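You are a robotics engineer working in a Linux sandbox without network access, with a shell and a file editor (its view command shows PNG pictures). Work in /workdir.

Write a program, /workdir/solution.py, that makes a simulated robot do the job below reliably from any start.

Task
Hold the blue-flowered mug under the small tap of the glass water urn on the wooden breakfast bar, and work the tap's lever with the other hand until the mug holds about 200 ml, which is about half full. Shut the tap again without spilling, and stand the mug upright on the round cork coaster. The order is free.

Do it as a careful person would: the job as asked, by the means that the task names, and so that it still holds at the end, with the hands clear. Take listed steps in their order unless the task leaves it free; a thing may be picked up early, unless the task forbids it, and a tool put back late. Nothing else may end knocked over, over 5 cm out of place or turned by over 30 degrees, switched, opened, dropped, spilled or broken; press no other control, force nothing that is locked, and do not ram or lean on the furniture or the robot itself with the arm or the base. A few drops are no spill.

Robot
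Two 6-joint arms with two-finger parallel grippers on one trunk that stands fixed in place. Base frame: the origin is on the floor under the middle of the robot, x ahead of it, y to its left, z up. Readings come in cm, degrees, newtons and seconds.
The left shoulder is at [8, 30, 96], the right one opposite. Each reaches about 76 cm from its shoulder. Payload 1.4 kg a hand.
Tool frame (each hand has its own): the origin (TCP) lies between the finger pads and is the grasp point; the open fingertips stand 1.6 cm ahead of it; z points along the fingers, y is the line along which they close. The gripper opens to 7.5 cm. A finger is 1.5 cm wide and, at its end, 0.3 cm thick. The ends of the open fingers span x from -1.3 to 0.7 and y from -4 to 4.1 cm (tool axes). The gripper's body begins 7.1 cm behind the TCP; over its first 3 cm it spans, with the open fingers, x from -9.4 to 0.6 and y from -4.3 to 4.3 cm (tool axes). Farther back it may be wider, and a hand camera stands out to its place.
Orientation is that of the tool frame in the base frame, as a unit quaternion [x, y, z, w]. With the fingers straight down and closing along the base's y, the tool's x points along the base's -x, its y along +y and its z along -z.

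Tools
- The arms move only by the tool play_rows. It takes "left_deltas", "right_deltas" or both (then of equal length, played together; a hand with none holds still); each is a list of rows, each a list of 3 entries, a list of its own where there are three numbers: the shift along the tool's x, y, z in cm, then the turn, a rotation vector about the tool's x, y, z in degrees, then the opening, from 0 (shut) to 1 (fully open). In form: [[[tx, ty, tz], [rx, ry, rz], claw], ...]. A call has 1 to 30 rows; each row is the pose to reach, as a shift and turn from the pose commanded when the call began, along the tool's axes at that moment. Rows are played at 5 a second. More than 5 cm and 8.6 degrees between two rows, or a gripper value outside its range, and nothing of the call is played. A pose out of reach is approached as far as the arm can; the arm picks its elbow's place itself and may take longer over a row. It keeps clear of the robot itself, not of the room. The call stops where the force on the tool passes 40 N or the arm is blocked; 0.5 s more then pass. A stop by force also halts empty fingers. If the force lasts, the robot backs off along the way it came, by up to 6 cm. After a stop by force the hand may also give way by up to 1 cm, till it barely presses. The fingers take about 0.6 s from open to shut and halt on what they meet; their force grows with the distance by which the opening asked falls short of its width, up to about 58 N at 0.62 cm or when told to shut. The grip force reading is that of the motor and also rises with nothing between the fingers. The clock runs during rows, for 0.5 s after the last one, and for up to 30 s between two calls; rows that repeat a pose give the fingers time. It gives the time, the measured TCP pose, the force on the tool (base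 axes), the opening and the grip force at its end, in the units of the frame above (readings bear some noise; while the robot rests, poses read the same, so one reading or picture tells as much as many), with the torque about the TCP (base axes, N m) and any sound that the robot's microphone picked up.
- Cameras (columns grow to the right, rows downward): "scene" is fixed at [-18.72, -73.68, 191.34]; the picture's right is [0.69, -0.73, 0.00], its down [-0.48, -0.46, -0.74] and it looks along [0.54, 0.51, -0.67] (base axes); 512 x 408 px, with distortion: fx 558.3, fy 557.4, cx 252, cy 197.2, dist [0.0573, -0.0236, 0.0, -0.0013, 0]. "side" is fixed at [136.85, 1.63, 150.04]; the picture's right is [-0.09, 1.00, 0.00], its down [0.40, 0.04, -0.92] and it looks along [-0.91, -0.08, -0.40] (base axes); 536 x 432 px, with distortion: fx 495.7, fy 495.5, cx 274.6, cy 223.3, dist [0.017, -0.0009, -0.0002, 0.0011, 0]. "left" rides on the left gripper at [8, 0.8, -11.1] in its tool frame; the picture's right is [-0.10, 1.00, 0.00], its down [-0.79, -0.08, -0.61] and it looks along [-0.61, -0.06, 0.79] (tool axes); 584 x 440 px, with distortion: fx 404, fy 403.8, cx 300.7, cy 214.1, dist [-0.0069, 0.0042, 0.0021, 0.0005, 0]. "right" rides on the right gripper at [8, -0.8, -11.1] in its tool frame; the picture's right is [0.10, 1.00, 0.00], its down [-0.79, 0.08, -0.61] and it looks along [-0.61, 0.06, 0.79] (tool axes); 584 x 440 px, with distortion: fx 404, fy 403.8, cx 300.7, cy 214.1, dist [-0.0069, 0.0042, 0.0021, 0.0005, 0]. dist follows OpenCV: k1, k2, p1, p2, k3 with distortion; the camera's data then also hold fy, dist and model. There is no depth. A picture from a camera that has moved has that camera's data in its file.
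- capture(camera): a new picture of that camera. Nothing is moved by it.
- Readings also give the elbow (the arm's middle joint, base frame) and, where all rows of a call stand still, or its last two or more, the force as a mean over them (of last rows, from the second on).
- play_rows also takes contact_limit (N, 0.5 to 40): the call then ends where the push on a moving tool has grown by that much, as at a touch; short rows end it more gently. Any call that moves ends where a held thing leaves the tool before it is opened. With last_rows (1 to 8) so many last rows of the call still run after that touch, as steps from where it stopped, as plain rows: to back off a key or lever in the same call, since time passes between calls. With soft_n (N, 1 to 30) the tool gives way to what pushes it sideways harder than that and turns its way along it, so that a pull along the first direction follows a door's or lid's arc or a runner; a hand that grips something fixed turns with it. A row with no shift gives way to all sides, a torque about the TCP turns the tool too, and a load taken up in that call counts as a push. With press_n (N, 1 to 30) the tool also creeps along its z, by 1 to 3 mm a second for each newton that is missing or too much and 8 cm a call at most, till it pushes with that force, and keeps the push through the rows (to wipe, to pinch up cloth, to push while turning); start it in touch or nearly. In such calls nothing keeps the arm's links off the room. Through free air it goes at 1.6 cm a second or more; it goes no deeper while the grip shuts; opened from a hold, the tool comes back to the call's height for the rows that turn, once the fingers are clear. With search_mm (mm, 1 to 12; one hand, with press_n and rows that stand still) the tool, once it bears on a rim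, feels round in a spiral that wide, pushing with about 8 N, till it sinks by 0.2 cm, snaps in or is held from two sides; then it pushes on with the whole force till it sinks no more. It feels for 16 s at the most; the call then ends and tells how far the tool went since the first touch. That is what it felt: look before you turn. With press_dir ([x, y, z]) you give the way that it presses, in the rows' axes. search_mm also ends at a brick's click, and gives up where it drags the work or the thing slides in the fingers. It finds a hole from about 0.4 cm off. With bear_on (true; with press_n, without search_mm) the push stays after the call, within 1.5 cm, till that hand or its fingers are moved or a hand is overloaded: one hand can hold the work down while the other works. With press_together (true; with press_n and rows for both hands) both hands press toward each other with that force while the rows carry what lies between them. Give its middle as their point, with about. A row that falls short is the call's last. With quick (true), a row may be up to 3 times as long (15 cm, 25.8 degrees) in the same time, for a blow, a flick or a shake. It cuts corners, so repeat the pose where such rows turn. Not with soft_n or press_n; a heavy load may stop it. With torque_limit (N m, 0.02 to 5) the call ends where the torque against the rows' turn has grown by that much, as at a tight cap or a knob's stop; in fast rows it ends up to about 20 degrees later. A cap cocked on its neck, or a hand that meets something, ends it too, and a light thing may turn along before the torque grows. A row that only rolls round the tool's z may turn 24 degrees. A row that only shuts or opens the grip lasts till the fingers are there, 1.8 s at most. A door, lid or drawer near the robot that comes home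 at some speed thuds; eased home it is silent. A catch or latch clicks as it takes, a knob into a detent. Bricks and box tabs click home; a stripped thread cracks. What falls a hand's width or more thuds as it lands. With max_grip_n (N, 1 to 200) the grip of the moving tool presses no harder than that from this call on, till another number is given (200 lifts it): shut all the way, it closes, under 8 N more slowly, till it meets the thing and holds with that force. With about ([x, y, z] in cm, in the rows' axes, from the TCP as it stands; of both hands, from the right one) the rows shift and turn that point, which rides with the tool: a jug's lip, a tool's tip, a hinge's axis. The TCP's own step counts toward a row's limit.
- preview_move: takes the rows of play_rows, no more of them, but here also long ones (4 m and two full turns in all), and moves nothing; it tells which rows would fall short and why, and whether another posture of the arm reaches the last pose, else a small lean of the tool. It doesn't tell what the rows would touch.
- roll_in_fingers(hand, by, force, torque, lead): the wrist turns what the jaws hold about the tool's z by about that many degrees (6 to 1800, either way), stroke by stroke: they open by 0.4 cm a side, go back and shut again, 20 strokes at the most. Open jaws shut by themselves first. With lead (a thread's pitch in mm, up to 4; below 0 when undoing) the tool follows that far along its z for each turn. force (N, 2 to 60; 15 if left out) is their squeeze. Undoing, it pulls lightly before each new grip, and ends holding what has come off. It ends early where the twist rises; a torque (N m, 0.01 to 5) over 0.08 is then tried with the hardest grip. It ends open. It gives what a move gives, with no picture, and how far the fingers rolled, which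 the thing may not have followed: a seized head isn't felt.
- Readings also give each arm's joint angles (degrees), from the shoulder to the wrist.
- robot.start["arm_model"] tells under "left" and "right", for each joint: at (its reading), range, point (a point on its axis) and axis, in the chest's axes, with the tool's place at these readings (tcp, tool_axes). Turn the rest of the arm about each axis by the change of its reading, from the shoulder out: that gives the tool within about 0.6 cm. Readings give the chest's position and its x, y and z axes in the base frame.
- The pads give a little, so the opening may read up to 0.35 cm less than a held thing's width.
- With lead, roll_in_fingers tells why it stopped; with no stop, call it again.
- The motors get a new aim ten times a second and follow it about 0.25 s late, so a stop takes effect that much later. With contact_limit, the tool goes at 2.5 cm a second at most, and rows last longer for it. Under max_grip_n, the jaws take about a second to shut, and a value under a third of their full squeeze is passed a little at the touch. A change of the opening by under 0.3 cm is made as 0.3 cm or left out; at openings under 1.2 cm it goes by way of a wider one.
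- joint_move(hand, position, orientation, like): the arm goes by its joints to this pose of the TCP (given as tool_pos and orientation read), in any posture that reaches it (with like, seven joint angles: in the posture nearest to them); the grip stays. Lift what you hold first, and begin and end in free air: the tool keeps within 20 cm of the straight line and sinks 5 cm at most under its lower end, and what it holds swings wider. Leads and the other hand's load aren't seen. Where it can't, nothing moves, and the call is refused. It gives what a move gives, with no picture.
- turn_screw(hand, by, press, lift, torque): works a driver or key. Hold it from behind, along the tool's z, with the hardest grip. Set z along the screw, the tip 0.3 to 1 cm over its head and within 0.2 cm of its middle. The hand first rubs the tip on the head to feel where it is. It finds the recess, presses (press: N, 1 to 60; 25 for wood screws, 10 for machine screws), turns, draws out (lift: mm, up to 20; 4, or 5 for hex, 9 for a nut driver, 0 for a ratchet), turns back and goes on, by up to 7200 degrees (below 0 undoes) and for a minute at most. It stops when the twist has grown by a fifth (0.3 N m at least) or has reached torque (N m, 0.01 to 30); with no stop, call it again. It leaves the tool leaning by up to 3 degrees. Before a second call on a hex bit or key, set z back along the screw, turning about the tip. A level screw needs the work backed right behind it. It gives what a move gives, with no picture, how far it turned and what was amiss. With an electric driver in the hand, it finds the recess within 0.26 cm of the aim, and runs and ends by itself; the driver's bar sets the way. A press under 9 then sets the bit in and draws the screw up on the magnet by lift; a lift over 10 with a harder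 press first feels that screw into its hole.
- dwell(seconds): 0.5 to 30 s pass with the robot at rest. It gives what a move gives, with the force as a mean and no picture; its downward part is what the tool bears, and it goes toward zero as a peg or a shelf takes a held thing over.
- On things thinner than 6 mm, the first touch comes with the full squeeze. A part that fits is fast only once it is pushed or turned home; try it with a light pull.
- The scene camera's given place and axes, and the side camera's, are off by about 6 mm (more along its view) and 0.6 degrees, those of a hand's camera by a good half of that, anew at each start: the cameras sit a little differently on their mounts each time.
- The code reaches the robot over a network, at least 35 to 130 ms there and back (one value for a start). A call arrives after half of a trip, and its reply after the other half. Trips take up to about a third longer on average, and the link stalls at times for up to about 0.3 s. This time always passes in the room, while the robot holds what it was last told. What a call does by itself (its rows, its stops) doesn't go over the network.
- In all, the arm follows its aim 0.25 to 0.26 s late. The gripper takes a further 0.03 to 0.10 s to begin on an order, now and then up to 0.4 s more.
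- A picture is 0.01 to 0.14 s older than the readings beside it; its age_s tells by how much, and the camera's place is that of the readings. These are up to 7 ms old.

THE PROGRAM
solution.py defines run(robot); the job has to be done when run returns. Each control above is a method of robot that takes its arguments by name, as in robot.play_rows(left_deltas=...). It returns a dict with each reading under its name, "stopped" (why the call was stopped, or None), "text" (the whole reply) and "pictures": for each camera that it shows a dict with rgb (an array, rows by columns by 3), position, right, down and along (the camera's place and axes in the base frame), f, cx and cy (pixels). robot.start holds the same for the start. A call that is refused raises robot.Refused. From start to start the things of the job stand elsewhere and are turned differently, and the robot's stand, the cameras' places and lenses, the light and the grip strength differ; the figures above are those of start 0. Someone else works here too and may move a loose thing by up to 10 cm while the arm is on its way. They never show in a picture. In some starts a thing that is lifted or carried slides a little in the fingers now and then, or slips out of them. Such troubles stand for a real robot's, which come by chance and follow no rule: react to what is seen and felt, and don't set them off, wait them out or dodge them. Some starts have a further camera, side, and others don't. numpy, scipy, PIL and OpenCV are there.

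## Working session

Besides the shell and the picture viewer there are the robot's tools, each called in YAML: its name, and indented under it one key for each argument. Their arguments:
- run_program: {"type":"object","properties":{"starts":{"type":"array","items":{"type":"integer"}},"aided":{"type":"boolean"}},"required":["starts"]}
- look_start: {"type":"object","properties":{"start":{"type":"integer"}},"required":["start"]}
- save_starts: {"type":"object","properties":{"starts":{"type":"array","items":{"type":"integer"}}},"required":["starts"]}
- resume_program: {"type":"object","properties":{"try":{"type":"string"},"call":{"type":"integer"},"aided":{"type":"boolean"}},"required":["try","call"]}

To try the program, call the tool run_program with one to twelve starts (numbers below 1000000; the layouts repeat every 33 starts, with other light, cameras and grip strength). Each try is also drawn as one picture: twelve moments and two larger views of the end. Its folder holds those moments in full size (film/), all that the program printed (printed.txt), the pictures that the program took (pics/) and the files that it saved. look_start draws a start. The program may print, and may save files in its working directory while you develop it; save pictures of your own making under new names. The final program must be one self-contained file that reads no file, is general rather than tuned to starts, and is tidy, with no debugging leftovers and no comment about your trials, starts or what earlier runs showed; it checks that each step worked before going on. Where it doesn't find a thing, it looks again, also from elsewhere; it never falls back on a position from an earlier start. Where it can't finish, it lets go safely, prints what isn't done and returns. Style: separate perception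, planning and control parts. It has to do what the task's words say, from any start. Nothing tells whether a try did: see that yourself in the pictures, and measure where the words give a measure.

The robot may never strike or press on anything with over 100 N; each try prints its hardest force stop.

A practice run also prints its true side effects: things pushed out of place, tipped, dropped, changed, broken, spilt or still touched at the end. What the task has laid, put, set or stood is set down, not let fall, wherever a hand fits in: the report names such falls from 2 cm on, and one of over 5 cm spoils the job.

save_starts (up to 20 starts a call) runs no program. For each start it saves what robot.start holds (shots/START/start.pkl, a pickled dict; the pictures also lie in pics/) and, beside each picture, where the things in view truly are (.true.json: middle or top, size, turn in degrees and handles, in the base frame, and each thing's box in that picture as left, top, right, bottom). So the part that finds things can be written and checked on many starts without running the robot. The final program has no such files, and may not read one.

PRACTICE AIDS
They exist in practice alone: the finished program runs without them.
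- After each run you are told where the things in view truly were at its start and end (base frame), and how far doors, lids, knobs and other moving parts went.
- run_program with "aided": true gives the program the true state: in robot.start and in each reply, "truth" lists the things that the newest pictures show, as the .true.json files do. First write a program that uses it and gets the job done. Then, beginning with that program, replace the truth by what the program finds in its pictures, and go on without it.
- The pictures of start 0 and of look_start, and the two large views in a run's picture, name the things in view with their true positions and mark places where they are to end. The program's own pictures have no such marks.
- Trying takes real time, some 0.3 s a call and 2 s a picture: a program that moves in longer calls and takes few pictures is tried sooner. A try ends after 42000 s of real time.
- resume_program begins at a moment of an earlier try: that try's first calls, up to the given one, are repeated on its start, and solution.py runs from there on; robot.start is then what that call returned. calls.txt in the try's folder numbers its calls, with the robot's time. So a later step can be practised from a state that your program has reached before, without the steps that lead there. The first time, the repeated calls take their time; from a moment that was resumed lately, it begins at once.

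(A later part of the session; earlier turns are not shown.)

```bash
cd /workdir; cat src/30_bar.py src/35_mug.py src/40_urn.py
```

```text
# =====================================================================
# Perception: the bar and the coaster
# =====================================================================

BAR_WIDTH = 56.0
COASTER_RADIUS, COASTER_HEIGHT = 4.55, 0.7


@dataclass
class Bar:
    """The bar's top. Its frame has x pointing out over the near end, y along that end, and z = 0 on the top."""
    pose: np.ndarray

    @property
    def top(self):
        return self.pose[2, 3]

    def inset(self, points):
        """How far inside the top's edges points lie."""
        local = carry(inverse(self.pose), points)
        return np.minimum(-local[..., 0], BAR_WIDTH / 2 - np.abs(local[..., 1]))

    def sheet(self, step, length=48.0):
        """Points that cover the near part of the top."""
        return carry(self.pose, grid(np.arange(-length, 0, step), np.arange(-BAR_WIDTH / 2, BAR_WIDTH / 2, step)))


def matched_spots(views, pairs):
    """Where the matched rays cross."""
    spots = []
    for a, b, first, second in pairs:
        ra, rb = first @ views[a].pose[:3, :3].T, second @ views[b].pose[:3, :3].T
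        normal, line = np.cross(ra, rb), views[b].eye - views[a].eye
        sine = np.linalg.norm(normal, axis=1) + 1e-9
        far = (np.cross(line, rb) * normal).sum(1) / sine ** 2
        spots.append((views[a].eye + far[:, None] * ra)[(sine > 0.15) & (np.abs(normal @ line) < 0.3 * sine) & (far > 10)])
    return np.vstack(spots)


def laid_flat(view, image, points):
    """An image's values at a sheet of points, and where the view shows them."""
    pixels, shown = view.locate(points)
    return cv2.remap(image, pixels.astype(np.float32), None, cv2.INTER_LINEAR), shown


def likeness(views, points, spots):
    """The share of the views in which points have the colour that the spots have there."""
    total = count = np.zeros(points.shape[:2])
    for view in views:
        tone = np.dstack([view.light / 0.35, view.cool / 0.12, view.green / 0.07])
        known, shown = laid_flat(view, tone, spots[None])
        if shown.sum() >= 20:
            found, seen = laid_flat(view, tone, points)
            total = total + seen * np.exp(-0.25 * ((found - np.median(known[shown], 0)) ** 2).sum(-1))
            count = count + seen
    return total / np.maximum(count, 2)


def find_bar(views, pairs):
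    """The bar's top is the level on which most matched spots lie, as far as it keeps their colour."""
    spots = matched_spots(views, pairs)
    spots = spots[(spots[:, 0] > 30) & (spots[:, 0] < 85) & (np.abs(spots[:, 1]) < 50) & (spots[:, 2] > 70)]
    near = np.abs(spots[:, None, 2] - spots[:, 2]) < 0.6
    if len(spots) == 0 or near.sum(1).max() < 40:
        return None
    spots = spots[near[near.sum(1).argmax()]]
    middle = np.median(spots, 0)
    steps = np.arange(-60, 60, 0.5)
    gain = likeness(views, middle + grid(steps, steps), spots) - 0.5
    best = (0.0, None)
    for heading in np.arange(110.0, 250.5, 1.0):
        cells = sample(gain.T, (grid(steps[20:-20], steps)[..., :2] @ turn(2, heading)[:2, :2].T + 60) * 2)
        sums = ndimage.uniform_filter1d(cells.cumsum(0), int(2 * BAR_WIDTH) + 1, 1, mode="nearest")
        sums[60:] -= 0.5 * sums[:-60].copy()
        end, across = np.unravel_index(sums.argmax(), sums.shape)
        if sums[end, across] > best[0]:
            best = (sums[end, across], frame(middle, turn(2, heading)) @ frame((steps[20 + end], steps[across], 0)))
    return Bar(best[1]) if best[0] > 5 else None


def fit_coaster(views, place, spread=0.8):
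    """The middle of the coaster's top, if it lies near the place."""
    rim = Edges.ring(COASTER_RADIUS, 0.0, np.arange(0, 360, 6.0))
    shift, share, seen = fit_outline(views, lambda x, view: rim.moved(frame(place + x)), lambda drop: drop("light") / 0.2,
                                     (spread, spread, 0.2), (0, 1))
    note("   fit_coaster", [v.name for v in views], shift, round(share, 2), seen)
    return place + shift if share > 0.35 and seen >= 20 else None


def find_coaster(views, bar):
    """The coaster is the light brown disc on the bar."""
    places = bar.sheet(0.7, 42.0) + COASTER_HEIGHT * UP
    around = level(np.arange(0, 360, 20.0))
    steps, count = 0.0, 0.0
    for view in views:
        inner, seen = view.values("light", places[:, :, None] + (COASTER_RADIUS - 0.9) * around)
        outer, too = view.values("light", places[:, :, None] + (COASTER_RADIUS + 1.1) * around)
        brown = view.values("china", places[:, :, None] + (COASTER_RADIUS - 0.9) * around)[0] < 0.75
        steps = steps + (seen & too) * np.where(brown, np.clip((inner - outer) / 0.2, -1, 1), -0.3)
        count = count + (seen & too)
    scores = np.sort(steps / np.maximum(count, max(1, len(views) / 5)), -1)[..., :-3].mean(-1)
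    note("   find_coaster", scores.max().round(2))
    return fit_coaster(views, places.reshape(-1, 3)[scores.argmax()]) if scores.max() > 0.35 else None


# =====================================================================
# Perception: the mug and the water in it
# =====================================================================

# The mug's frame has its origin in the middle of the foot and x towards the handle.
MUG_HEIGHT, MUG_FOOT, MUG_RIM, MUG_WALL, MUG_FLOOR = 10.0, 3.08, 4.22, 0.25, 0.65
HANDLE = np.array([(4.3, 0, 8.7), (5.9, 0, 9.15), (7.1, 0, 8.6), (7.75, 0, 7.2), (6.4, 0, 4.1), (3.8, 0, 2.5)])


def mug_radius(height):
    return MUG_FOOT + (MUG_RIM - MUG_FOOT) * height / MUG_HEIGHT


def mug_hull(pose):
    around = level(np.arange(0, 360, 15))
    return carry(pose, np.vstack([MUG_FOOT * around, MUG_RIM * around + MUG_HEIGHT * UP]))


def mug_outline(pose, view):
    """The silhouette of the mug's body."""
    eye = carry(inverse(pose), view.eye)
    facing = bearing(eye)
    half = np.degrees(np.arccos(np.clip(mug_radius(eye[2]) / np.hypot(*eye[:2]), -1, 1)))
    arc = np.linspace(-0.95, 0.95, 20)
    flanks = [Edges.line(MUG_FOOT * out, MUG_RIM * out + MUG_HEIGHT * UP, out, 24)
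              for out in level(facing + half * np.array([-1, 1]))]
    foot = Edges.ring(MUG_FOOT, 0.1, facing + arc * half)
    rim = Edges.ring(MUG_RIM, MUG_HEIGHT - 0.1, facing + (180 + arc * (180 - half) if eye[2] > MUG_HEIGHT else arc * half))
    return Edges.join(flanks + [replace(foot, out=foot.out - 2 * UP), replace(rim, out=rim.out + 3 * UP)]).moved(pose)


def fit_mug(views, pose, tilt=0.1, shift=1.0, height=0.4):
    """The mug's pose, if it is near the given one; its handle's bearing is left as it is."""
    def placed(x):
        return pose @ frame(5 * UP) @ nudge((x[0], x[1], 0, *x[2:])) @ frame(-5 * UP)

    x, share, seen = fit_outline(views, lambda x, view: mug_outline(placed(x), view), lambda drop: drop("china") / 0.5,
                                 (tilt, tilt, shift, shift, height), (2, 3, 4))
    inside = carry(placed(x), 0.8 * mug_hull(frame()) * (1, 1, 0) + np.linspace(1, 9.8, 48)[:, None] * UP)
    china, shown = np.sum([view.values("china", inside) for view in views], (0, 2))
    note("   fit_mug", [v.name for v in views] if len(views) < 4 else len(views), x, round(share, 2), seen, round(china / max(shown, 1), 2), shown)
    return placed(x) if share > 0.25 and seen >= 20 and china > 0.8 * shown else None


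def mug_scores(view, places):
    """How much a view looks like the blue and white mug standing at each of the places."""
    toward = unit((view.eye - places) * (1, 1, 0))[..., None, :]
    across = np.cross(toward, UP)
    heights, offsets = (a.reshape(-1, 1) for a in np.meshgrid([1.5, 3.5, 5.5, 7.5, 9.0], [-0.65, 0.0, 0.65]))
    inside = places[..., None, :] + heights * UP + mug_radius(heights) * (offsets * across + 0.6 * toward)
    heights, offsets = (a.reshape(-1, 1) for a in np.meshgrid([0.5, 3.0, 5.5, 8.0], [-1.35, 1.35]))
    outside = places[..., None, :] + np.concatenate([heights * UP + mug_radius(heights) * offsets * across,
                                                     5.0 * toward + np.array([[-1.5], [1.5]]) * across], -2)
    china, shown = view.values("china", inside)
    beside, clear = view.values("china", outside)
    flowers = np.minimum(view.values("blue", inside)[0].mean(-1) / 0.1, 1)
    return 2 * (china - 0.8 * shown).mean(-1) + (0.6 * clear - beside).mean(-1) + 0.4 * flowers


def handle_scores(view, pose, bearings):
    """How much a view shows a handle at each of the bearings, which are counted from the pose's x."""
    line = np.vstack([np.linspace(a, b, 5, endpoint=False) for a, b in zip(HANDLE, HANDLE[1:])])
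    points = carry(pose, line @ np.swapaxes(turn(2, bearings), 1, 2))
    across = unit(np.cross(np.gradient(points, axis=1), points - view.eye))
    middle, shown = view.values("china", points)
    beside_body = middle - 0.4 - 0.3 * sum(view.values("china", points + s * across)[0] for s in (-0.75, 0.75))
    light = [view.values("light", points + s * across)[0] for s in (-0.6, -0.15, 0.15, 0.6)]
    ridge = np.clip(np.minimum(light[1] - light[0], light[2] - light[3]) / 0.3, -0.3, 1) - view.values("blue", points)[0]
    in_front = (points - pose[:3, 3]) @ unit((view.eye - pose[:3, 3]) * (1, 1, 0)) > 3
    over_body = sample(view.shadow(mug_hull(pose)).astype(np.float32), view.project(points)) > 0.5
    return (shown * np.where(over_body, 0.4 * in_front * ridge, beside_body)).mean(1)


def with_handle(views, pose, trust=0.0):
    """The mug's pose turned to where the views show its handle; trust is how much its present bearing counts."""
    bearings = np.arange(-180, 180, 2.0)
    votes = trust * np.exp(-0.5 * (bearings / 15) ** 2)
    for view in views:
        own = fit_mug([view], pose, shift=0.4, height=0.3)
        if own is not None:
            votes += handle_scores(view, own, bearings)
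    votes = ndimage.gaussian_filter1d(votes, 1.5, mode="wrap")
    best = bearings[votes.argmax()]
    note("   handle", best, votes.max().round(2), votes[np.abs(wrap(bearings - best)) > 25].max().round(2))
    sure = votes.max() > votes[np.abs(wrap(bearings - best)) > 25].max() + 0.08
    return pose @ frame(axes=turn(2, best)) if sure else None


def find_mug(views, bar):
    """The pose of the mug, wherever it stands on the bar."""
    places = bar.sheet(1.0, 42.0) + 0.3 * UP
    scores = sum(mug_scores(view, places) for view in views)
    note("   find_mug", scores.max().round(2))
    pose = fit_mug(views, frame(places.reshape(-1, 3)[scores.argmax()]), shift=1.5) if scores.max() > 0.7 else None
    return None if pose is None else with_handle(views, pose)


def volume_at(height):
    """What the mug holds when the water stands at a height over its foot."""
    a, b = mug_radius(MUG_FLOOR) - MUG_WALL, mug_radius(height) - MUG_WALL
    return np.pi / 3 * (height - MUG_FLOOR) * (a * a + a * b + b * b)


def water_in(view, pose):
    """The volume of water, from the dark, greenish line that its surface draws round the far inner wall."""
    eye = carry(inverse(pose), view.eye)
    heights = np.arange(1.5, 9.6, 0.05)
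    out = level(bearing(eye) + 180 + np.linspace(-75, 75, 61))
    z = (heights[:, None] - (mug_radius(heights)[:, None] - MUG_WALL) * (out @ pose[2, :3]))[..., None]
    rings = (mug_radius(z) - MUG_WALL) * out + z * UP
    at_rim = rings + (eye - rings) * (MUG_HEIGHT - z) / (eye[2] - z)
    light, shown = view.values("light", carry(pose, rings))
    green = view.values("green", carry(pose, rings))[0]
    shown &= np.hypot(at_rim[..., 0], at_rim[..., 1]) < MUG_RIM - MUG_WALL - 0.2
    line = light[10:] + light[:-10] - 2 * light[5:-5] + 2 * (green[4:-6] - green[10:])
    shown = shown[10:] & shown[5:-5] & shown[:-10]
    strength = np.array([np.median(row[ok]) if ok.sum() >= 12 else 0.0 for row, ok in zip(line, shown)])
    clear = (strength == ndimage.maximum_filter1d(strength, 21)) & (strength > max(0.08, 0.55 * strength.max()))
    note("   water", [(round(h, 2), round(s, 2)) for h, s in zip(heights[5:-5].tolist(), strength.tolist()) if s > 0.04 and s == strength[np.abs(heights[5:-5] - h) < 0.5].max()], "lowest", heights[5:-5][shown.sum(1) >= 12][:1])
    return float(volume_at(heights[5:-5][clear][-1] + 0.1)) if clear.any() else None


# =====================================================================
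# Perception: the urn and its tap
# =====================================================================

# The urn's frame has its origin on the bar under the lever's pivot and x along the shut lever.
URN_AXIS = np.array([-12.3, 0.0, 0.0])
STAND_RADIUS, STAND_UNDER, STAND_TOP = 9.85, 12.35, 13.85
LEGS = URN_AXIS + 8.0 * level(np.arange(45, 360, 90))
GLASS_RADIUS, GLASS_TOP = 8.75, 25.0
PIPE_HEIGHT, PIPE_RADIUS = 15.8, 0.66
SPOUT = np.array([1.5, 0.0, 13.6])
LEVER_HEIGHT, LEVER_LENGTH, LEVER_RADIUS = 18.15, 4.96, 0.47


def stand_outline(eye):
    facing = bearing(eye - URN_AXIS) + np.linspace(-60, 60, 20)
    parts = [Edges.ring(STAND_RADIUS, z, facing).moved(frame(URN_AXIS)) for z in (STAND_UNDER, STAND_TOP)]
    for leg in LEGS:
        edges = Edges.rod(leg + 0.5 * UP, leg + STAND_UNDER * UP, 1.05, eye, 8)
        sight = edges.points + (eye - edges.points) * (STAND_UNDER - edges.points[:, 2:]) / (eye[2] - edges.points[:, 2:])
        parts.append(replace(edges, seen=np.hypot(*(sight - URN_AXIS)[:, :2].T) > STAND_RADIUS + 0.3))
    return Edges.join(parts)


def lever_outline(eye, angle):
    lever = level(angle)
    tip = LEVER_LENGTH * lever + LEVER_HEIGHT * UP
    end = 0.3 * unit(np.cross(lever, eye - tip))
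    return Edges.join([Edges.rod(tip - 5.2 * lever, tip - 0.3 * lever, LEVER_RADIUS, eye, 16),
                       Edges.line(tip - end, tip + end, lever, 4)])


def tap_outline(eye):
    return Edges.join([lever_outline(eye, 0.0), Edges.rod((-3.2, 0, PIPE_HEIGHT), (-0.9, 0, PIPE_HEIGHT), PIPE_RADIUS, eye, 6),
                       Edges.rod(SPOUT + 0.2 * UP, SPOUT + 1.1 * UP, PIPE_RADIUS, eye, 4)])


def any_edge(drop):
    return np.hypot(drop("light"), drop("cool")) / 0.3


def hide_behind_urn(view, pose):
    around = level(np.arange(0, 360, 15))
    hull = URN_AXIS + np.vstack([STAND_RADIUS * around + STAND_UNDER * UP, GLASS_RADIUS * around + GLASS_TOP * UP])
    view.cover(carry(pose, hull), np.linalg.norm(carry(pose, hull.mean(0)) - view.eye) + 10)


def fit_urn(views, pose, turned=2.0, shift=1.0, height=0.5):
    """The urn's pose, if it is near the given one."""
    def placed(x):
        return pose @ frame(URN_AXIS / 2) @ frame(x[1:], turn(2, x[0])) @ frame(-URN_AXIS / 2)

    def outline(x, view):
        eye = carry(inverse(placed(x)), view.eye)
        return Edges.join([stand_outline(eye), tap_outline(eye)]).moved(placed(x))

    x, share, seen = fit_outline(views, outline, any_edge, (turned, shift, shift, height), (1, 2, 3))
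    note("   fit_urn", [v.name for v in views] if len(views) < 4 else len(views), x, round(share, 2), seen)
    return placed(x) if share > 0.4 and seen >= 40 else None


def lever_angle(view, urn):
    """How far the lever stands open."""
    angles = np.arange(-6, 50, 1.0)
    scores = []
    for angle in angles:
        edges = lever_outline(carry(inverse(urn), view.eye), angle).moved(urn)
        strength = edge_profiles(view, edges, any_edge, np.arange(-1, 1.1, 0.5))[2]
        scores.append((np.minimum(strength, 2).mean(1) * view.locate(edges.points)[1]).mean())
    note("   lever", angles[np.argmax(scores)], np.max(scores).round(2))
    return angles[np.argmax(scores)]


def urn_scores(view, places):
    """How much a view looks like the urn, clear water over a wooden stand, with its axis at each of the places."""
    toward = unit((view.eye - places) * (1, 1, 0))[..., None, :]
    angles = np.radians(np.linspace(-65, 65, 7))[:, None]
    out = np.cos(angles) * toward + np.sin(angles) * np.cross(toward, UP)
    score = 0.0
    for radius, height, sign in ((STAND_RADIUS, 13.1, -2), (GLASS_RADIUS, 16.0, 1), (GLASS_RADIUS, 19.0, 0.5), (GLASS_RADIUS, 22.0, 0.5)):
        china, shown = view.values("china", places[..., None, :] + radius * out + height * UP)
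        score = score + sign * (china - 0.65 * shown).mean(-1)
    return score


def find_urn(views, bar):
    """The urn's pose; the search begins with the tap pointing at the bar's near end."""
    places = bar.sheet(1.0)
    scores = sum(urn_scores(view, places) for view in views)
    return fit_urn(views, frame(places.reshape(-1, 3)[scores.argmax()], bar.pose[:3, :3]) @ frame(-URN_AXIS), 4.0, 1.6)
```

```bash
cd /workdir; cat src/50_planning.py
```

```text
# =====================================================================
# Planning: room, free moves and places to look from
# =====================================================================

OPENING = 4.4
RESTS = {side: frame((31.5, y, 110.0), hand_axes(0, 45)) for side, y in zip(SIDES, (41.0, -41.0))}


def other(side):
    return SIDES[1 - SIDES.index(side)]


def from_box(points, low, high):
    beyond = np.maximum(np.subtract(low, points), points - high)
    return np.linalg.norm(np.maximum(beyond, 0), axis=-1) + np.minimum(beyond.max(-1), 0)


def from_drum(points, radius, height):
    return from_box(np.stack([np.hypot(points[..., 0], points[..., 1]), points[..., 2]], -1), (-radius, 0), (radius, height))


def from_balls(centres, radii):
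    """An obstacle made of balls."""
    return lambda points: (cdist(points.reshape(-1, 3), centres) - radii).min(1).reshape(points.shape[:-1])


@dataclass
class Scene:
    """Where things were last seen. The methods are obstacles: they tell how far points are from a thing."""
    bar: Bar
    urn: np.ndarray
    coaster: np.ndarray
    mug: np.ndarray

    def from_furniture(self, points):
        slab = from_box(carry(inverse(self.bar.pose), points), (-200, -BAR_WIDTH / 2, -100), (0, BAR_WIDTH / 2, 0.3))
        return np.minimum(slab, from_drum(carry(inverse(self.urn), points) - URN_AXIS, STAND_RADIUS, GLASS_TOP))

    def from_tap(self, points):
        local = carry(inverse(self.urn), points)
        return np.minimum(from_box(local, (-3, -0.8, SPOUT[2]), (2.2, 0.8, LEVER_HEIGHT)),
                          from_box(local, (-1, -0.5, LEVER_HEIGHT - 0.5), (LEVER_LENGTH, 0.5, LEVER_HEIGHT + 0.5)))

    def from_mug(self, points):
        local = carry(inverse(self.mug), points)
        return np.minimum(from_drum(local, MUG_RIM, MUG_HEIGHT), from_box(local, (0, -0.6, 2.0), (8.2, 0.6, 9.5)))


def clearance(arm, q, obstacles, gap=OPENING):
    centres, radii = arm.balls(q, gap)
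    return np.min([(obstacle(centres) - radii).min(-1) for obstacle in obstacles], 0)


def strain(slack, room):
    """0 for an arm at ease; it rises towards joint limits and obstacles, and is infinite too near them."""
    value = np.maximum(0, (14 - slack) / 6) ** 2 + np.maximum(0, (3.5 - room) / 1.5) ** 2
    return np.where((slack > 2) & (room > 0.5), value, np.inf)


def strain_at(arm, poses, obstacles, gap=OPENING):
    q = arm.joints(poses)
    slack, room = arm.slack(q), np.zeros(q.shape[:-1])
    if (slack > 2).any():
        room[slack > 2] = clearance(arm, q[slack > 2], obstacles, gap)
    return strain(slack, room)


def travel(a, b):
    return np.linalg.norm((a - b) * (1, 1, 0.7, 0.4, 0.4, 0.3), axis=-1)


def way_back(previous, node):
    """The nodes of a shortest path, from its source to the node."""
    nodes = [node]
    while previous[nodes[-1]] >= 0:
        nodes.append(previous[nodes[-1]])
    return nodes[::-1]


def plan_route(arm, start, goal, rest, obstacles, gap):
    """Joint angles at the corners of a way for the empty hand, drawing back or rising where it has to."""
    dodges = ((5, 0), (12, 0), (0, 6), (6, 6), (13, 8), (5, 16))
    poses = [start, goal, rest] + [shifted(drawn_back(end, back), up * UP) for end in (start, goal) for back, up in dodges]
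    q = arm.joints(np.array(poses))
    a, b = np.triu_indices(len(q), 1)
    steps = q[a, None] + (q[b] - q[a])[:, None] * np.linspace(0, 1, 30)[:, None]
    room, slack = clearance(arm, steps, obstacles, gap), arm.slack(steps)
    tightest = min(1.0, room[0, 0] - 0.3, room[0, -1] - 0.3)
    free = (room.min(1) > tightest) & (slack.min(1) > min(1.0, slack[0, 0] - 0.5, slack[0, -1] - 0.5))
    cost = 4 + travel(q[a], q[b]) * (1 + (np.maximum(0, 4 - room) ** 2).mean(1))
    graph = sparse.csr_matrix((cost[free], (a[free], b[free])), shape=(len(q), len(q)))
    far, previous = dijkstra(graph, directed=False, indices=0, return_predecessors=True)
    if np.isinf(far[1]):
        raise Trouble("there is no free way for the hand")
    return q[way_back(previous, 1)]


def plan_vantages(arm, camera, near, target, obstacles, screens, distance, elevation):
    """Tool poses from which the camera sees the target past the screens and the fingers, each from its own bearing, best first."""
    azimuths, rises, spans = np.meshgrid(np.arange(0, 360, 15.0), elevation + np.arange(-14, 8, 7.0),
                                         distance * np.array([0.9, 1.05, 1.25, 1.5]), indexing="ij")
    facing = turn(2, azimuths + 90) @ turn(0, -90 - rises)
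    eyes = target - spans[..., None] * facing[..., 2]
    cameras = frame(eyes[..., None, :], facing[..., None, :, :] @ turn(2, np.arange(0, 360, 15.0)) @ turn(0, -13.0))
    poses = cameras @ inverse(camera)
    sights = target + (eyes - target)[..., None, :] * np.linspace(0.1, 1, 19)[:, None]
    hidden = np.maximum(0, 3.5 - np.min([screen(sights).min(-1) for screen in screens], 0))
    cost = np.where(hidden < 3, hidden ** 2, np.inf) + ((rises - elevation) / 6) ** 2 + (4 * (spans / distance - 1)) ** 2
    cost = cost[..., None] + strain_at(arm, poses, obstacles) + travel(arm.joints(poses), near) / 25
    cost, poses = cost.reshape(len(cost), -1), poses.reshape(len(cost), -1, 4, 4)
    return [poses[k, cost[k].argmin()] for k in np.argsort(cost.min(1)) if np.isfinite(cost[k].min())]


# =====================================================================
# Planning: grips, the station at the tap, and the mug's way
# =====================================================================

LIFT = 1.6
FILL_SPOT = np.array([2.8, 0.0, LIFT])
YAWS = np.arange(0, 360, 15.0)


@dataclass(frozen=True)
class Grip:
    """A hold on the mug: by the handle (flank 0), or by the wall at the rim to the hand's left (1) or right (-1)."""
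    side: str
    pitch: float
    flank: int = 0
    heading: float = 180.0  # the hand's, counted from the handle's bearing

    def tool(self):
        """The tool's pose in the mug's frame."""
        if self.flank == 0:
            return frame((6.3, 0.0, 6.8), hand_axes(180, self.pitch))
        place = (0.6, 3.75 * self.flank, 9.0 + 0.03 * (self.pitch - 50))
        return frame(axes=turn(2, self.heading)) @ frame(place, turn(0, -5.0 * self.flank) @ hand_axes(0, self.pitch))

    def fits(self):
        """Whether the handle is where this grip needs it."""
        return self.heading == 180 if self.flank == 0 else abs(wrap(self.heading + 100 * self.flank)) > 50

    def risk(self):
        return abs(self.pitch - 55) / 10 if self.flank == 0 else 1.5 + (self.pitch - 50) / 5


HANDLE_GRIPS = [Grip(side, pitch) for side in SIDES for pitch in (45, 55, 65)]
RIM_GRIPS = [Grip(side, pitch, flank, 0.0) for side in SIDES for pitch in (50, 62, 74) for flank in (1, -1)]


def hover(grasp):
    """Just short of a grasp on the mug, with the fingertips over its rim."""
    return shifted(drawn_back(grasp, 2.0), 3.2 * UP)


def stand_off(grasp):
    """Far enough from a grasp for the hand's camera to show the whole mug."""
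    return shifted(drawn_back(grasp, 10.0), 0.5 * UP)


@dataclass
class Station:
    """How the one hand holds the mug under the tap and the other turns the lever."""
    grip: Grip
    yaw: float  # the handle's bearing in the urn's frame
    pitch: float
    angle: float

    def mug(self, urn):
        return urn @ frame(FILL_SPOT, turn(2, self.yaw))

    def lever(self, urn, angle):
        """The tool's pose on the lever when that stands open by the angle."""
        return urn @ frame(axes=turn(2, angle)) @ frame((3.3, 0.0, LEVER_HEIGHT + 0.25), hand_axes(180, self.pitch))


def plan_station(arms, scene):
    """The easiest station; the hand nearer the coaster is preferred for the mug."""
    best = (np.inf, None)
    yaws = np.arange(-120, 121, 5.0)
    for grip, pitch, angle in itertools.product(HANDLE_GRIPS, (60, 70, 80, 90), (35, 27, 20)):
        holder, worker = arms[grip.side], arms[other(grip.side)]
        station = Station(grip, yaws, pitch, angle)
        turning = station.lever(scene.urn, np.linspace(-3, angle, 5))
        turning = np.concatenate([turning, drawn_back(turning[:1], 5.0)])
        cost = strain_at(worker, turning, [scene.from_furniture], 3.0).max()
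        if np.isfinite(cost):
            centres, radii = worker.balls(worker.joints(turning), 2.0)
            swept = from_balls(centres.reshape(-1, 3), np.tile(radii, len(turning)))
            cost = cost + strain_at(holder, station.mug(scene.urn) @ grip.tool(), [scene.from_furniture, scene.from_tap, swept], 1.0)
            cost += grip.risk() + abs(pitch - 80) / 10 + (35 - angle) / 8
            cost += 5 * (np.linalg.norm(holder.base - scene.coaster) > np.linalg.norm(worker.base - scene.coaster))
            if cost.min() < best[0]:
                best = (cost.min(), replace(station, yaw=yaws[cost.argmin()]))
    if best[1] is None:
        raise Trouble("the hands cannot both reach the tap")
    note("   station", best)
    return best[1]


class Roadmap:
    """The ways in which the mug can be carried over the bar, set down and taken again by either hand.

    Its nodes are (grip, the hand's heading from the handle, place, the mug's yaw) for a held mug, then (place, yaw)
    for a standing one. Place 0 and yaw 0 are the mug's present ones, and place 1 is the goal.
    """

    def __init__(self, arms, scene, goal, full):
        self.scene = scene
        self.grips = HANDLE_GRIPS + RIM_GRIPS
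        places = carry(scene.urn, grid(FILL_SPOT[0] + 3.5 * np.arange(-5, 6), 3.5 * np.arange(-10, 11))).reshape(-1, 3)
        places = places[(scene.bar.inset(places) > 1.0) & (scene.from_furniture(places + 6 * UP) > MUG_RIM + 1)
                        & (np.linalg.norm(places - scene.coaster, axis=1) > COASTER_RADIUS + MUG_FOOT)]
        self.places = np.vstack([scene.mug[:3, 3], goal, places])
        self.places[:, 2] = scene.urn[2, 3]
        self.yaws = bearing(scene.mug[:3, 0]) + YAWS
        carrying, changing = np.moveaxis(np.array([self.costs(arms, grip, full) for grip in self.grips]), 1, 0)
        self.held = np.arange(carrying.size, dtype=np.int32).reshape(carrying.shape)
        self.standing = carrying.size + self.held[0, 0]
        spans = cdist(self.places, self.places)
        off_coaster = np.linalg.norm(self.places - scene.coaster, axis=1)
        reach = np.where(off_coaster < COASTER_RADIUS + MUG_FOOT, 12.0, 5.2)
        a, b = np.nonzero(np.triu(spans < np.maximum(reach, reach[:, None])))
        edges = [(self.held, np.broadcast_to(self.standing, self.held.shape), changing)]
        for step in (-1, 0, 1):
            length = np.hypot(spans[a, b], 2.5 * step)[:, None].astype(np.float32) + 0.01
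            cost = length * (carrying[:, :, a] + np.roll(carrying, step, -1)[:, :, b]) / 2
            edges.append((self.held[:, :, a], np.roll(self.held, step, -1)[:, :, b], cost))
        first, second, cost = (np.concatenate([edge[k][np.isfinite(edge[2])] for edge in edges]) for k in range(3))
        self.graph = sparse.csr_matrix((cost, (first, second)), shape=(self.standing.max() + 1,) * 2)

    def costs(self, arms, grip, full):
        """What a centimetre of carrying costs with the grip, and what taking or leaving the mug does."""
        scene, arm, idle = self.scene, arms[grip.side], arms[other(grip.side)]
        obstacles = [scene.from_furniture, scene.from_tap, from_balls(*idle.balls(idle.joints(RESTS[other(grip.side)]), OPENING))]
        grasps = frame(self.places[:, None], turn(2, self.yaws)) @ grip.tool()
        inset = scene.bar.inset(self.places)
        carrying = 1 + strain_at(arm, shifted(grasps, LIFT * UP), obstacles, 1.0) + np.maximum(0, 5 - inset)[:, None] ** 2 / 2
        if grip.flank:
            carrying += 3 * (scene.from_furniture(self.places + 9 * UP) < 7.5)[:, None]
        changing = np.max([strain_at(arm, poses, obstacles) for poses in (grasps, hover(grasps), stand_off(grasps))], 0)
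        changing = 40 + 15 * (changing + grip.risk() + 10 * (full and grip.flank != 0))
        changing[2:] += 15 * np.maximum(0, 7 - inset[2:, None])
        changing[2:][(inset[2:] < 4.5) | (np.linalg.norm(self.places[2:] - scene.coaster, axis=1) < 9.5)] = np.inf
        carrying[0] = np.minimum(carrying[0], 20)
        costs = np.full((2, len(YAWS)) + carrying.shape, np.inf, np.float32)
        for k, heading in enumerate(YAWS):
            if replace(grip, heading=heading).fits():
                costs[:, k] = np.roll([carrying, changing], -k if grip.flank else 0, -1)
        return costs

    def nodes(self, grip):
        """The nodes of a mug held with the grip, by place and yaw."""
        kind = self.grips.index(replace(grip, heading=0.0) if grip.flank else grip)
        return self.held[kind, list(YAWS).index(grip.heading)]

    def first_leg(self, grip, goals):
        """From the present grip (None for a standing mug) towards the cheapest of the goal nodes.

        Returns the grip for the first leg, the mug's poses along it, and whether it ends at the goal.
        """
        source = self.standing[0, 0] if grip is None else self.nodes(grip)[0, 0]
        far, previous = dijkstra(self.graph, directed=False, indices=source, return_predecessors=True)
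        goals = np.ravel(goals)
        if np.isinf(far[goals].min()):
            raise Trouble("the hands have no way to bring the mug there")
        way = way_back(previous, goals[far[goals].argmin()])
        legs = [list(nodes) for held, nodes in itertools.groupby(way, lambda node: node < self.held.size) if held]
        kinds, headings, places, yaws = np.unravel_index(legs[0], self.held.shape)
        note("   legs", round(far[goals].min()), [(lambda k, h, p, y: (self.grips[k[0]].side[0], self.grips[k[0]].pitch, self.grips[k[0]].flank, int(YAWS[h[0]]), self.places[p[-1], :2].round().tolist(), round(wrap(self.yaws[y[-1]]))))(*np.unravel_index(leg, self.held.shape)) for leg in legs])
        poses = frame(self.places[places], turn(2, self.yaws[yaws]))
        return replace(self.grips[kinds[0]], heading=YAWS[headings[0]]), list(poses), len(legs) == 1
```

```bash
cd /workdir; cat src/60_control.py src/65_mug_control.py
```

```text
# =====================================================================
# Control: the arms
# =====================================================================

FULL_GAP = 7.5
ROW, CALL_END = 0.2, 0.6  # seconds that a row takes, and that pass after a call's last one


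class Hand:
    """One hand. Poses are true poses; the command leads them by what the soft joints give to load and friction."""

    def __init__(self, body, side):
        self.body, self.side, self.arm = body, side, body.rig.arms[side]
        self.opening = FULL_GAP
        self.weight, self.centre = 0.0, np.zeros(3)
        self.start_anew()

    def start_anew(self):
        """Takes the present pose for the one that was asked for."""
        self.goal, self.wanted = self.pose, self.joints
        self.trim, self.drift = np.zeros(6), np.zeros(6)
        self.aim = self.command(self.goal)

    @property
    def pose(self):
        return self.arm.true(read_pose(self.body.reading, self.side))

    @property
    def joints(self):
        return self.arm.joints(self.pose)

    @property
    def gap(self):
        return self.body.reading[f"{self.side}_finger_gap"]

    @property
    def balls(self):
        return self.arm.balls(self.joints, self.gap)

    def command(self, pose):
        """The next pose to command so that the tool goes to this one."""
        q = self.arm.joints(pose) + self.trim
        self.drift = np.clip(self.drift + (q - self.wanted) / 0.2, -1, 1)
        self.goal, self.wanted = pose, q
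        sag = self.arm.sag(pose, self.weight, self.centre)
        self.arm.bend = sag * (0, 0, 0, -0.28, -0.28, -0.28)
        return self.arm.as_read(q + sag + self.drift * self.arm.friction(q))

    def commands(self, poses, weight=None):
        """Commands for a pose a row, while the weight borne changes evenly to the one given."""
        weights = np.linspace(self.weight, self.weight if weight is None else weight, len(poses) + 1)[1:]
        return [self.command(pose) for pose, self.weight in zip(poses, weights)]

    def follow(self, poses, weight=None):
        self.body.play({self.side: self.commands(poses, weight)})

    def sweep(self, corners):
        """Poses, one a row, along straight lines between joint angles."""
        self.trim[:] = 0
        poses = []
        for a, b in zip(corners, corners[1:]):
            fine = self.arm.pose(np.linspace(a, b, 21))
            rows = 20 * max(max(far / 3.2, angle / 6.5) for far, angle in map(apart, fine, fine[1:]))
            poses += list(self.arm.pose(np.linspace(a, b, int(rows) + 2))[1:])
        return poses + poses[-1:]

    def reach(self, goal, cm=1.2, within=0.25, weight=None):
        """Goes straight to the goal, and takes up what friction leaves of the move."""
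        self.follow(between(self.goal, goal, cm, 4.0) + [goal], weight)
        for _ in range(4):
            far, angle = apart(self.pose, goal)
            if far < within and angle < 1.2:
                return
            error = self.arm.joints(goal) - self.joints
            self.trim = np.clip(self.trim + np.clip(error, -1, 1) * (np.abs(error) > 0.1), -2.5, 2.5)
            self.follow([goal] * 2)

    def fingers(self, opening):
        self.opening = opening
        self.body.play({self.side: [self.aim] * 2})
        return self.gap


class Body:
    """The link to the robot: it plays rows for the hands and takes pictures."""

    def __init__(self, robot):
        self.robot, self.rig, self.reading = robot, Rig(robot.start), robot.start
        self.hands = {side: Hand(self, side) for side in SIDES}
        self.scene = None

    @property
    def clock(self):
        return self.reading["clock"]

    def play(self, commands):
        """Plays one commanded pose a row for each hand named."""
        rows = {}
        for side, poses in commands.items():
            rows[side] = [self.hands[side].aim]
            for pose in poses:
                rows[side] += between(rows[side][-1], pose, 4.8, 8.4)
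        count = max(map(len, rows.values()))
        for first in range(1, count, 30):
            deltas = {}
            for side, poses in rows.items():
                hand = self.hands[side]
                aims = [poses[min(k, len(poses) - 1)] for k in range(first, min(first + 30, count))]
                deltas[f"{side}_deltas"] = [[step[:3, 3].tolist(), rotvec(step[:3, :3]).tolist(), hand.opening / FULL_GAP]
                                            for step in inverse(hand.aim) @ np.array(aims)]
                hand.aim = aims[-1]
            self.reading = self.robot.play_rows(**deltas)
            why = self.reading["stopped"] or next((key for key in self.reading if "out of reach" in key), None)
            if why:
                for hand in map(self.hands.get, commands):
                    hand.weight *= hand.gap > EMPTY_GAP
                    hand.start_anew()
                raise Trouble(f"a move ended early ({why})")

    def look(self, name):
        """A new picture, with what the arms and the urn hide in it."""
        picture = self.robot.capture(camera=name)["pictures"][name]
        view = self.rig.view(name, picture, self.hands[name].gap if name in SIDES else None)
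        for side in SIDES:
            if side != name:
                view.cover_balls(*self.hands[side].balls)
        if self.scene:
            hide_behind_urn(view, self.scene.urn)
        return view

    def fixed_looks(self):
        return [self.look(name) for name in self.rig.mounts if name not in SIDES]

    def obstacles(self, side):
        return [self.scene.from_furniture, self.scene.from_tap, self.scene.from_mug, from_balls(*self.hands[other(side)].balls)]

    def go(self, side, goal):
        """Takes an empty hand to the goal, round whatever is in the way."""
        hand = self.hands[side]
        if apart(hand.goal, goal) > (0.1, 0.1):
            route = plan_route(hand.arm, hand.goal, goal, RESTS[side], self.obstacles(side), max(hand.gap, hand.opening))
            hand.follow(hand.sweep(route))

    def rest(self, side):
        self.go(side, RESTS[side])

    def vantages(self, side, target, distance, elevation):
        obstacles, hand = self.obstacles(side), self.hands[side]
        return plan_vantages(hand.arm, self.rig.camera(side), hand.joints, target, obstacles,
                             [obstacles[0], obstacles[-1]], distance, elevation)


# =====================================================================
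# Control: looking round
# =====================================================================

# For the left hand, and mirrored for the right: place, heading, pitch, roll and opening.
FIRST_TOUR = [((36, 38, 120), 20, 50, 95, FULL_GAP), ((34, 18, 122), 0, 55, 105, 0), ((34, 28, 134), -5, 70, 110, 0),
              ((36, 24, 116), -10, 42, 45, FULL_GAP), ((36, 26, 118), -35, 55, 0, FULL_GAP),
              ((34, 26, 117), 0, 42, -75, 0), ((34, 34, 118), -15, 50, 75, 0)]
SECOND_TOUR = [((40, 42, 130), 10, 55, 90, 0), ((42, 16, 134), 10, 55, 100, 0), ((38, 22, 128), -20, 45, 60, 0),
               ((36, 36, 124), -30, 40, 0, 0), ((32, 30, 120), -5, 55, 95, 0)]


def mirrored(side, place, heading, pitch, roll):
    sign = 1 if side == "left" else -1
    return frame(np.multiply(place, (1, sign, 1)), hand_axes(sign * heading, pitch, sign * roll))


def raise_hands(body):
    """Draws both hands back from the bar and lifts them over it."""
    commands = {}
    for side, hand in body.hands.items():
        y = hand.pose[1, 3]
        corners = [hand.pose, frame((28, y, 90), hand.pose[:3, :3]), frame((28, y, 104), hand_axes(0, 20)),
                   mirrored(side, (30, 34, 116), 0, 50, 30)]
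        commands[side] = hand.commands(smoothed(corners, 3.0, 6.0, 1))
    body.play(commands)


def tour(body, stops):
    """Pictures from both hands at each of the stops."""
    views = []
    for *where, opening in stops:
        commands = {}
        for side, hand in body.hands.items():
            hand.opening = opening
            commands[side] = hand.commands(hand.sweep([hand.joints, hand.arm.joints(mirrored(side, *where))]))
        body.play(commands)
        views += [body.look(side) for side in SIDES]
    return views


def survey(body):
    """Calibrates the arms and cameras, and finds the things of the job."""
    views = []
    raise_hands(body)
    for stops in (FIRST_TOUR, SECOND_TOUR):
        fresh = tour(body, stops) + body.fixed_looks()
        views += fresh
        pairs = matched_sights(views)
        if not pairs or min(body.rig.calibrate(views, pairs).values()) < 30:
            continue
        bar = find_bar(views, pairs)
        urn = find_urn(views, bar) if bar else None
        if urn is None:
            continue
        for view in fresh:
            hide_behind_urn(view, urn)
        coaster, mug = find_coaster(fresh, bar), find_mug(fresh, bar)
        if coaster is not None and mug is not None:
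            body.scene = Scene(bar, urn, coaster, mug)
            for hand in body.hands.values():
                hand.goal = hand.pose
            return
    raise Trouble("the urn, the mug and the coaster were not all found")


def search(body, find, last_place, free_sides):
    """Looks for a thing all over the bar, from more and more places, till it is found."""
    for turn_number in range(4):
        views = []
        for side in free_sides:
            vantages = body.vantages(side, last_place, 38.0, 40.0)
            if vantages:
                body.go(side, vantages[2 * turn_number % len(vantages)])
                views.append(body.look(side))
                body.rest(side)
        found = find(views + body.fixed_looks(), body.scene.bar)
        if found is not None:
            return found
    raise Trouble("a thing is not to be seen on the bar")


# =====================================================================
# Control: handling the mug
# =====================================================================

MUG_WEIGHT, WATER_WEIGHT = 2.3, 0.0098  # N, and N per ml
EMPTY_GAP, WIDEST_GAP = 0.3, 1.8  # the fingers' gap on the mug or the lever lies between these


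class Carrier:
    """Takes, carries and sets down the mug, handing it on by way of the bar where one grip will not do."""

    def __init__(self, body):
        self.body, self.scene = body, body.scene
        self.grip = None
        self.in_hand = None  # the mug's pose in the holding tool's frame
        self.floor = None  # the bar's height as the holding hand finds it
        self.water = 0.0

    @property
    def hand(self):
        return self.body.hands[self.grip.side]

    @property
    def weight(self):
        return MUG_WEIGHT + WATER_WEIGHT * self.water

    def raised(self, place):
        """How high the ground under a place lies over the bar."""
        return COASTER_HEIGHT * (np.linalg.norm((place - self.scene.coaster)[:2]) < COASTER_RADIUS + MUG_FOOT)

    def sight(self, side, with_fixed=False):
        """Measures the standing mug with a hand's camera; returns how far it is from where it was expected."""
        view = self.body.look(side)
        mug = fit_mug([view], self.scene.mug, shift=1.3, height=0.5)
        if mug is None:
            raise Trouble("the mug is not where it was")
        if with_fixed:
            turned = with_handle([view] + self.body.fixed_looks(), mug, trust=0.25)
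            mug = mug if turned is None else turned
        far, angle = apart(mug, self.scene.mug)
        self.scene.mug = mug
        return far, angle

    def pick_up(self, grip):
        body, hand = self.body, self.body.hands[grip.side]
        body.rest(other(grip.side))
        hand.opening = OPENING
        body.go(grip.side, stand_off(self.scene.mug @ grip.tool()))
        if self.sight(grip.side, with_fixed=True)[1] > 20:
            raise Trouble("the mug's handle is not where it was")
        for _ in range(3):
            hand.reach(hover(self.scene.mug @ grip.tool()), within=0.4)
            if self.sight(grip.side)[0] < 0.7:
                break
        else:
            raise Trouble("the mug does not keep its place")
        mug = self.scene.mug
        self.grip, self.in_hand, self.floor = grip, inverse(grip.tool()), mug[2, 3] - self.raised(mug[:3, 3])
        hand.reach(mug @ grip.tool(), cm=0.7)
        if not EMPTY_GAP < hand.fingers(0.0) < WIDEST_GAP:
            raise Trouble("the fingers missed the mug")
        hand.centre = carry(self.in_hand, (0.3, 0, 4.5))
        hand.reach(shifted(hand.goal, LIFT * UP), cm=0.3, within=0.4, weight=self.weight)
        self.check_hold()

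    def check_hold(self):
        """Measures how the mug lies in the fingers; returns the picture."""
        hand = self.hand
        view = self.body.look(hand.side)
        mug = fit_mug([view], hand.pose @ self.in_hand, tilt=4.0, shift=0.6, height=0.5)
        if mug is None or hand.gap < EMPTY_GAP:
            raise Trouble("the mug has slipped")
        self.scene.mug, self.in_hand = mug, inverse(hand.pose) @ mug
        return view

    def hold_at(self, mug):
        """Brings the held mug to a nearby pose."""
        self.hand.reach(mug @ inverse(self.in_hand), cm=0.6, within=0.35, weight=self.weight)
        self.scene.mug = self.hand.pose @ self.in_hand

    def carry_along(self, poses):
        """Carries the mug just clear of the bar and the coaster."""
        corners = [self.hand.goal @ self.in_hand]
        for pose in poses:
            near_coaster = np.linalg.norm((pose[:3, 3] - self.scene.coaster)[:2]) < COASTER_RADIUS + MUG_FOOT + 3
            corners.append(frame((*pose[:2, 3], self.floor + LIFT + COASTER_HEIGHT * near_coaster), pose[:3, :3]))
        self.hand.follow([pose @ inverse(self.in_hand) for pose in smoothed(corners, 1.1, 4.0, 5)])
        self.check_hold()
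        self.hold_at(corners[-1])

    def set_down(self):
        """Lowers the mug till it bears its own weight, lets go and draws back."""
        hand = self.hand
        mug = hand.goal @ self.in_hand
        mug = frame((*mug[:2, 3], self.floor + self.raised(mug[:3, 3])), turn(2, bearing(mug[:3, 0])))
        if hand.opening == 0 and hand.gap > EMPTY_GAP:
            self.scene.mug = mug
            hand.follow(smoothed([hand.goal, mug @ inverse(self.in_hand)], 0.35, 2.0, 3))
            hand.follow([shifted(hand.goal, -0.2 * UP)] * 6, weight=0.0)
        self.let_go()

    def let_go(self):
        hand, self.grip = self.hand, None
        hand.weight = 0.0
        hand.fingers(OPENING)
        hand.follow(smoothed([hand.goal, hover(hand.pose), stand_off(hand.pose)], 1.0, 4.0, 1))

    def bring(self, goal, grip=None):
        """Carries the mug to the goal pose: held with the grip, or else held in any way in which it can be set down there."""
        for _ in range(8):
            roadmap = Roadmap(self.body.rig.arms, self.scene, goal[:3, 3], self.water > 0)
            ends = roadmap.standing[1]
            if grip:
                ends = roadmap.nodes(grip)[1, np.abs(wrap(roadmap.yaws - bearing(goal[:3, 0]))).argmin()]
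            first_grip, poses, arrives = roadmap.first_leg(self.grip, ends)
            if self.grip is None:
                self.pick_up(first_grip)
            if arrives and grip:
                poses[-1] = goal
            self.carry_along(poses[1:] or poses)
            if arrives:
                return
            side = self.grip.side
            self.set_down()
            self.sight(side, with_fixed=True)
        raise Trouble("the mug does not get there")

    def coaster_from(self, view):
        """Where the coaster is, measured against the mug in the same picture."""
        view.cover(mug_hull(self.scene.mug), np.linalg.norm(self.scene.mug[:3, 3] - view.eye) - MUG_FOOT)
        return fit_coaster([view], np.r_[self.scene.coaster[:2], self.floor + COASTER_HEIGHT], 1.2)

    def stand_on_coaster(self):
        body, scene = self.body, self.scene
        for _ in range(3):
            self.bring(frame(scene.coaster))
            coaster = self.coaster_from(self.check_hold())
            body.fixed_looks()
            if coaster is not None:
                break
            scene.coaster = search(body, find_coaster, scene.coaster, [other(self.grip.side)])
        else:
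            raise Trouble("the coaster does not show under the mug")
        scene.coaster, side = coaster, self.grip.side
        self.hold_at(frame(coaster + LIFT * UP, turn(2, bearing(scene.mug[:3, 0]))))
        self.set_down()
        self.sight(side)
        coaster = self.coaster_from(body.look(side))
        if coaster is None or np.linalg.norm((coaster - scene.mug[:3, 3])[:2]) > COASTER_RADIUS - MUG_FOOT:
            raise Trouble("the mug does not stand well on the coaster")

    def recover(self):
        """Sets the mug down if it is held, takes the hands away, and finds the mug again."""
        if self.grip:
            self.set_down()
        for side in SIDES:
            self.body.rest(side)
        self.scene.mug = search(self.body, find_mug, carry(self.scene.mug, (0, 0, 5)), SIDES)
```

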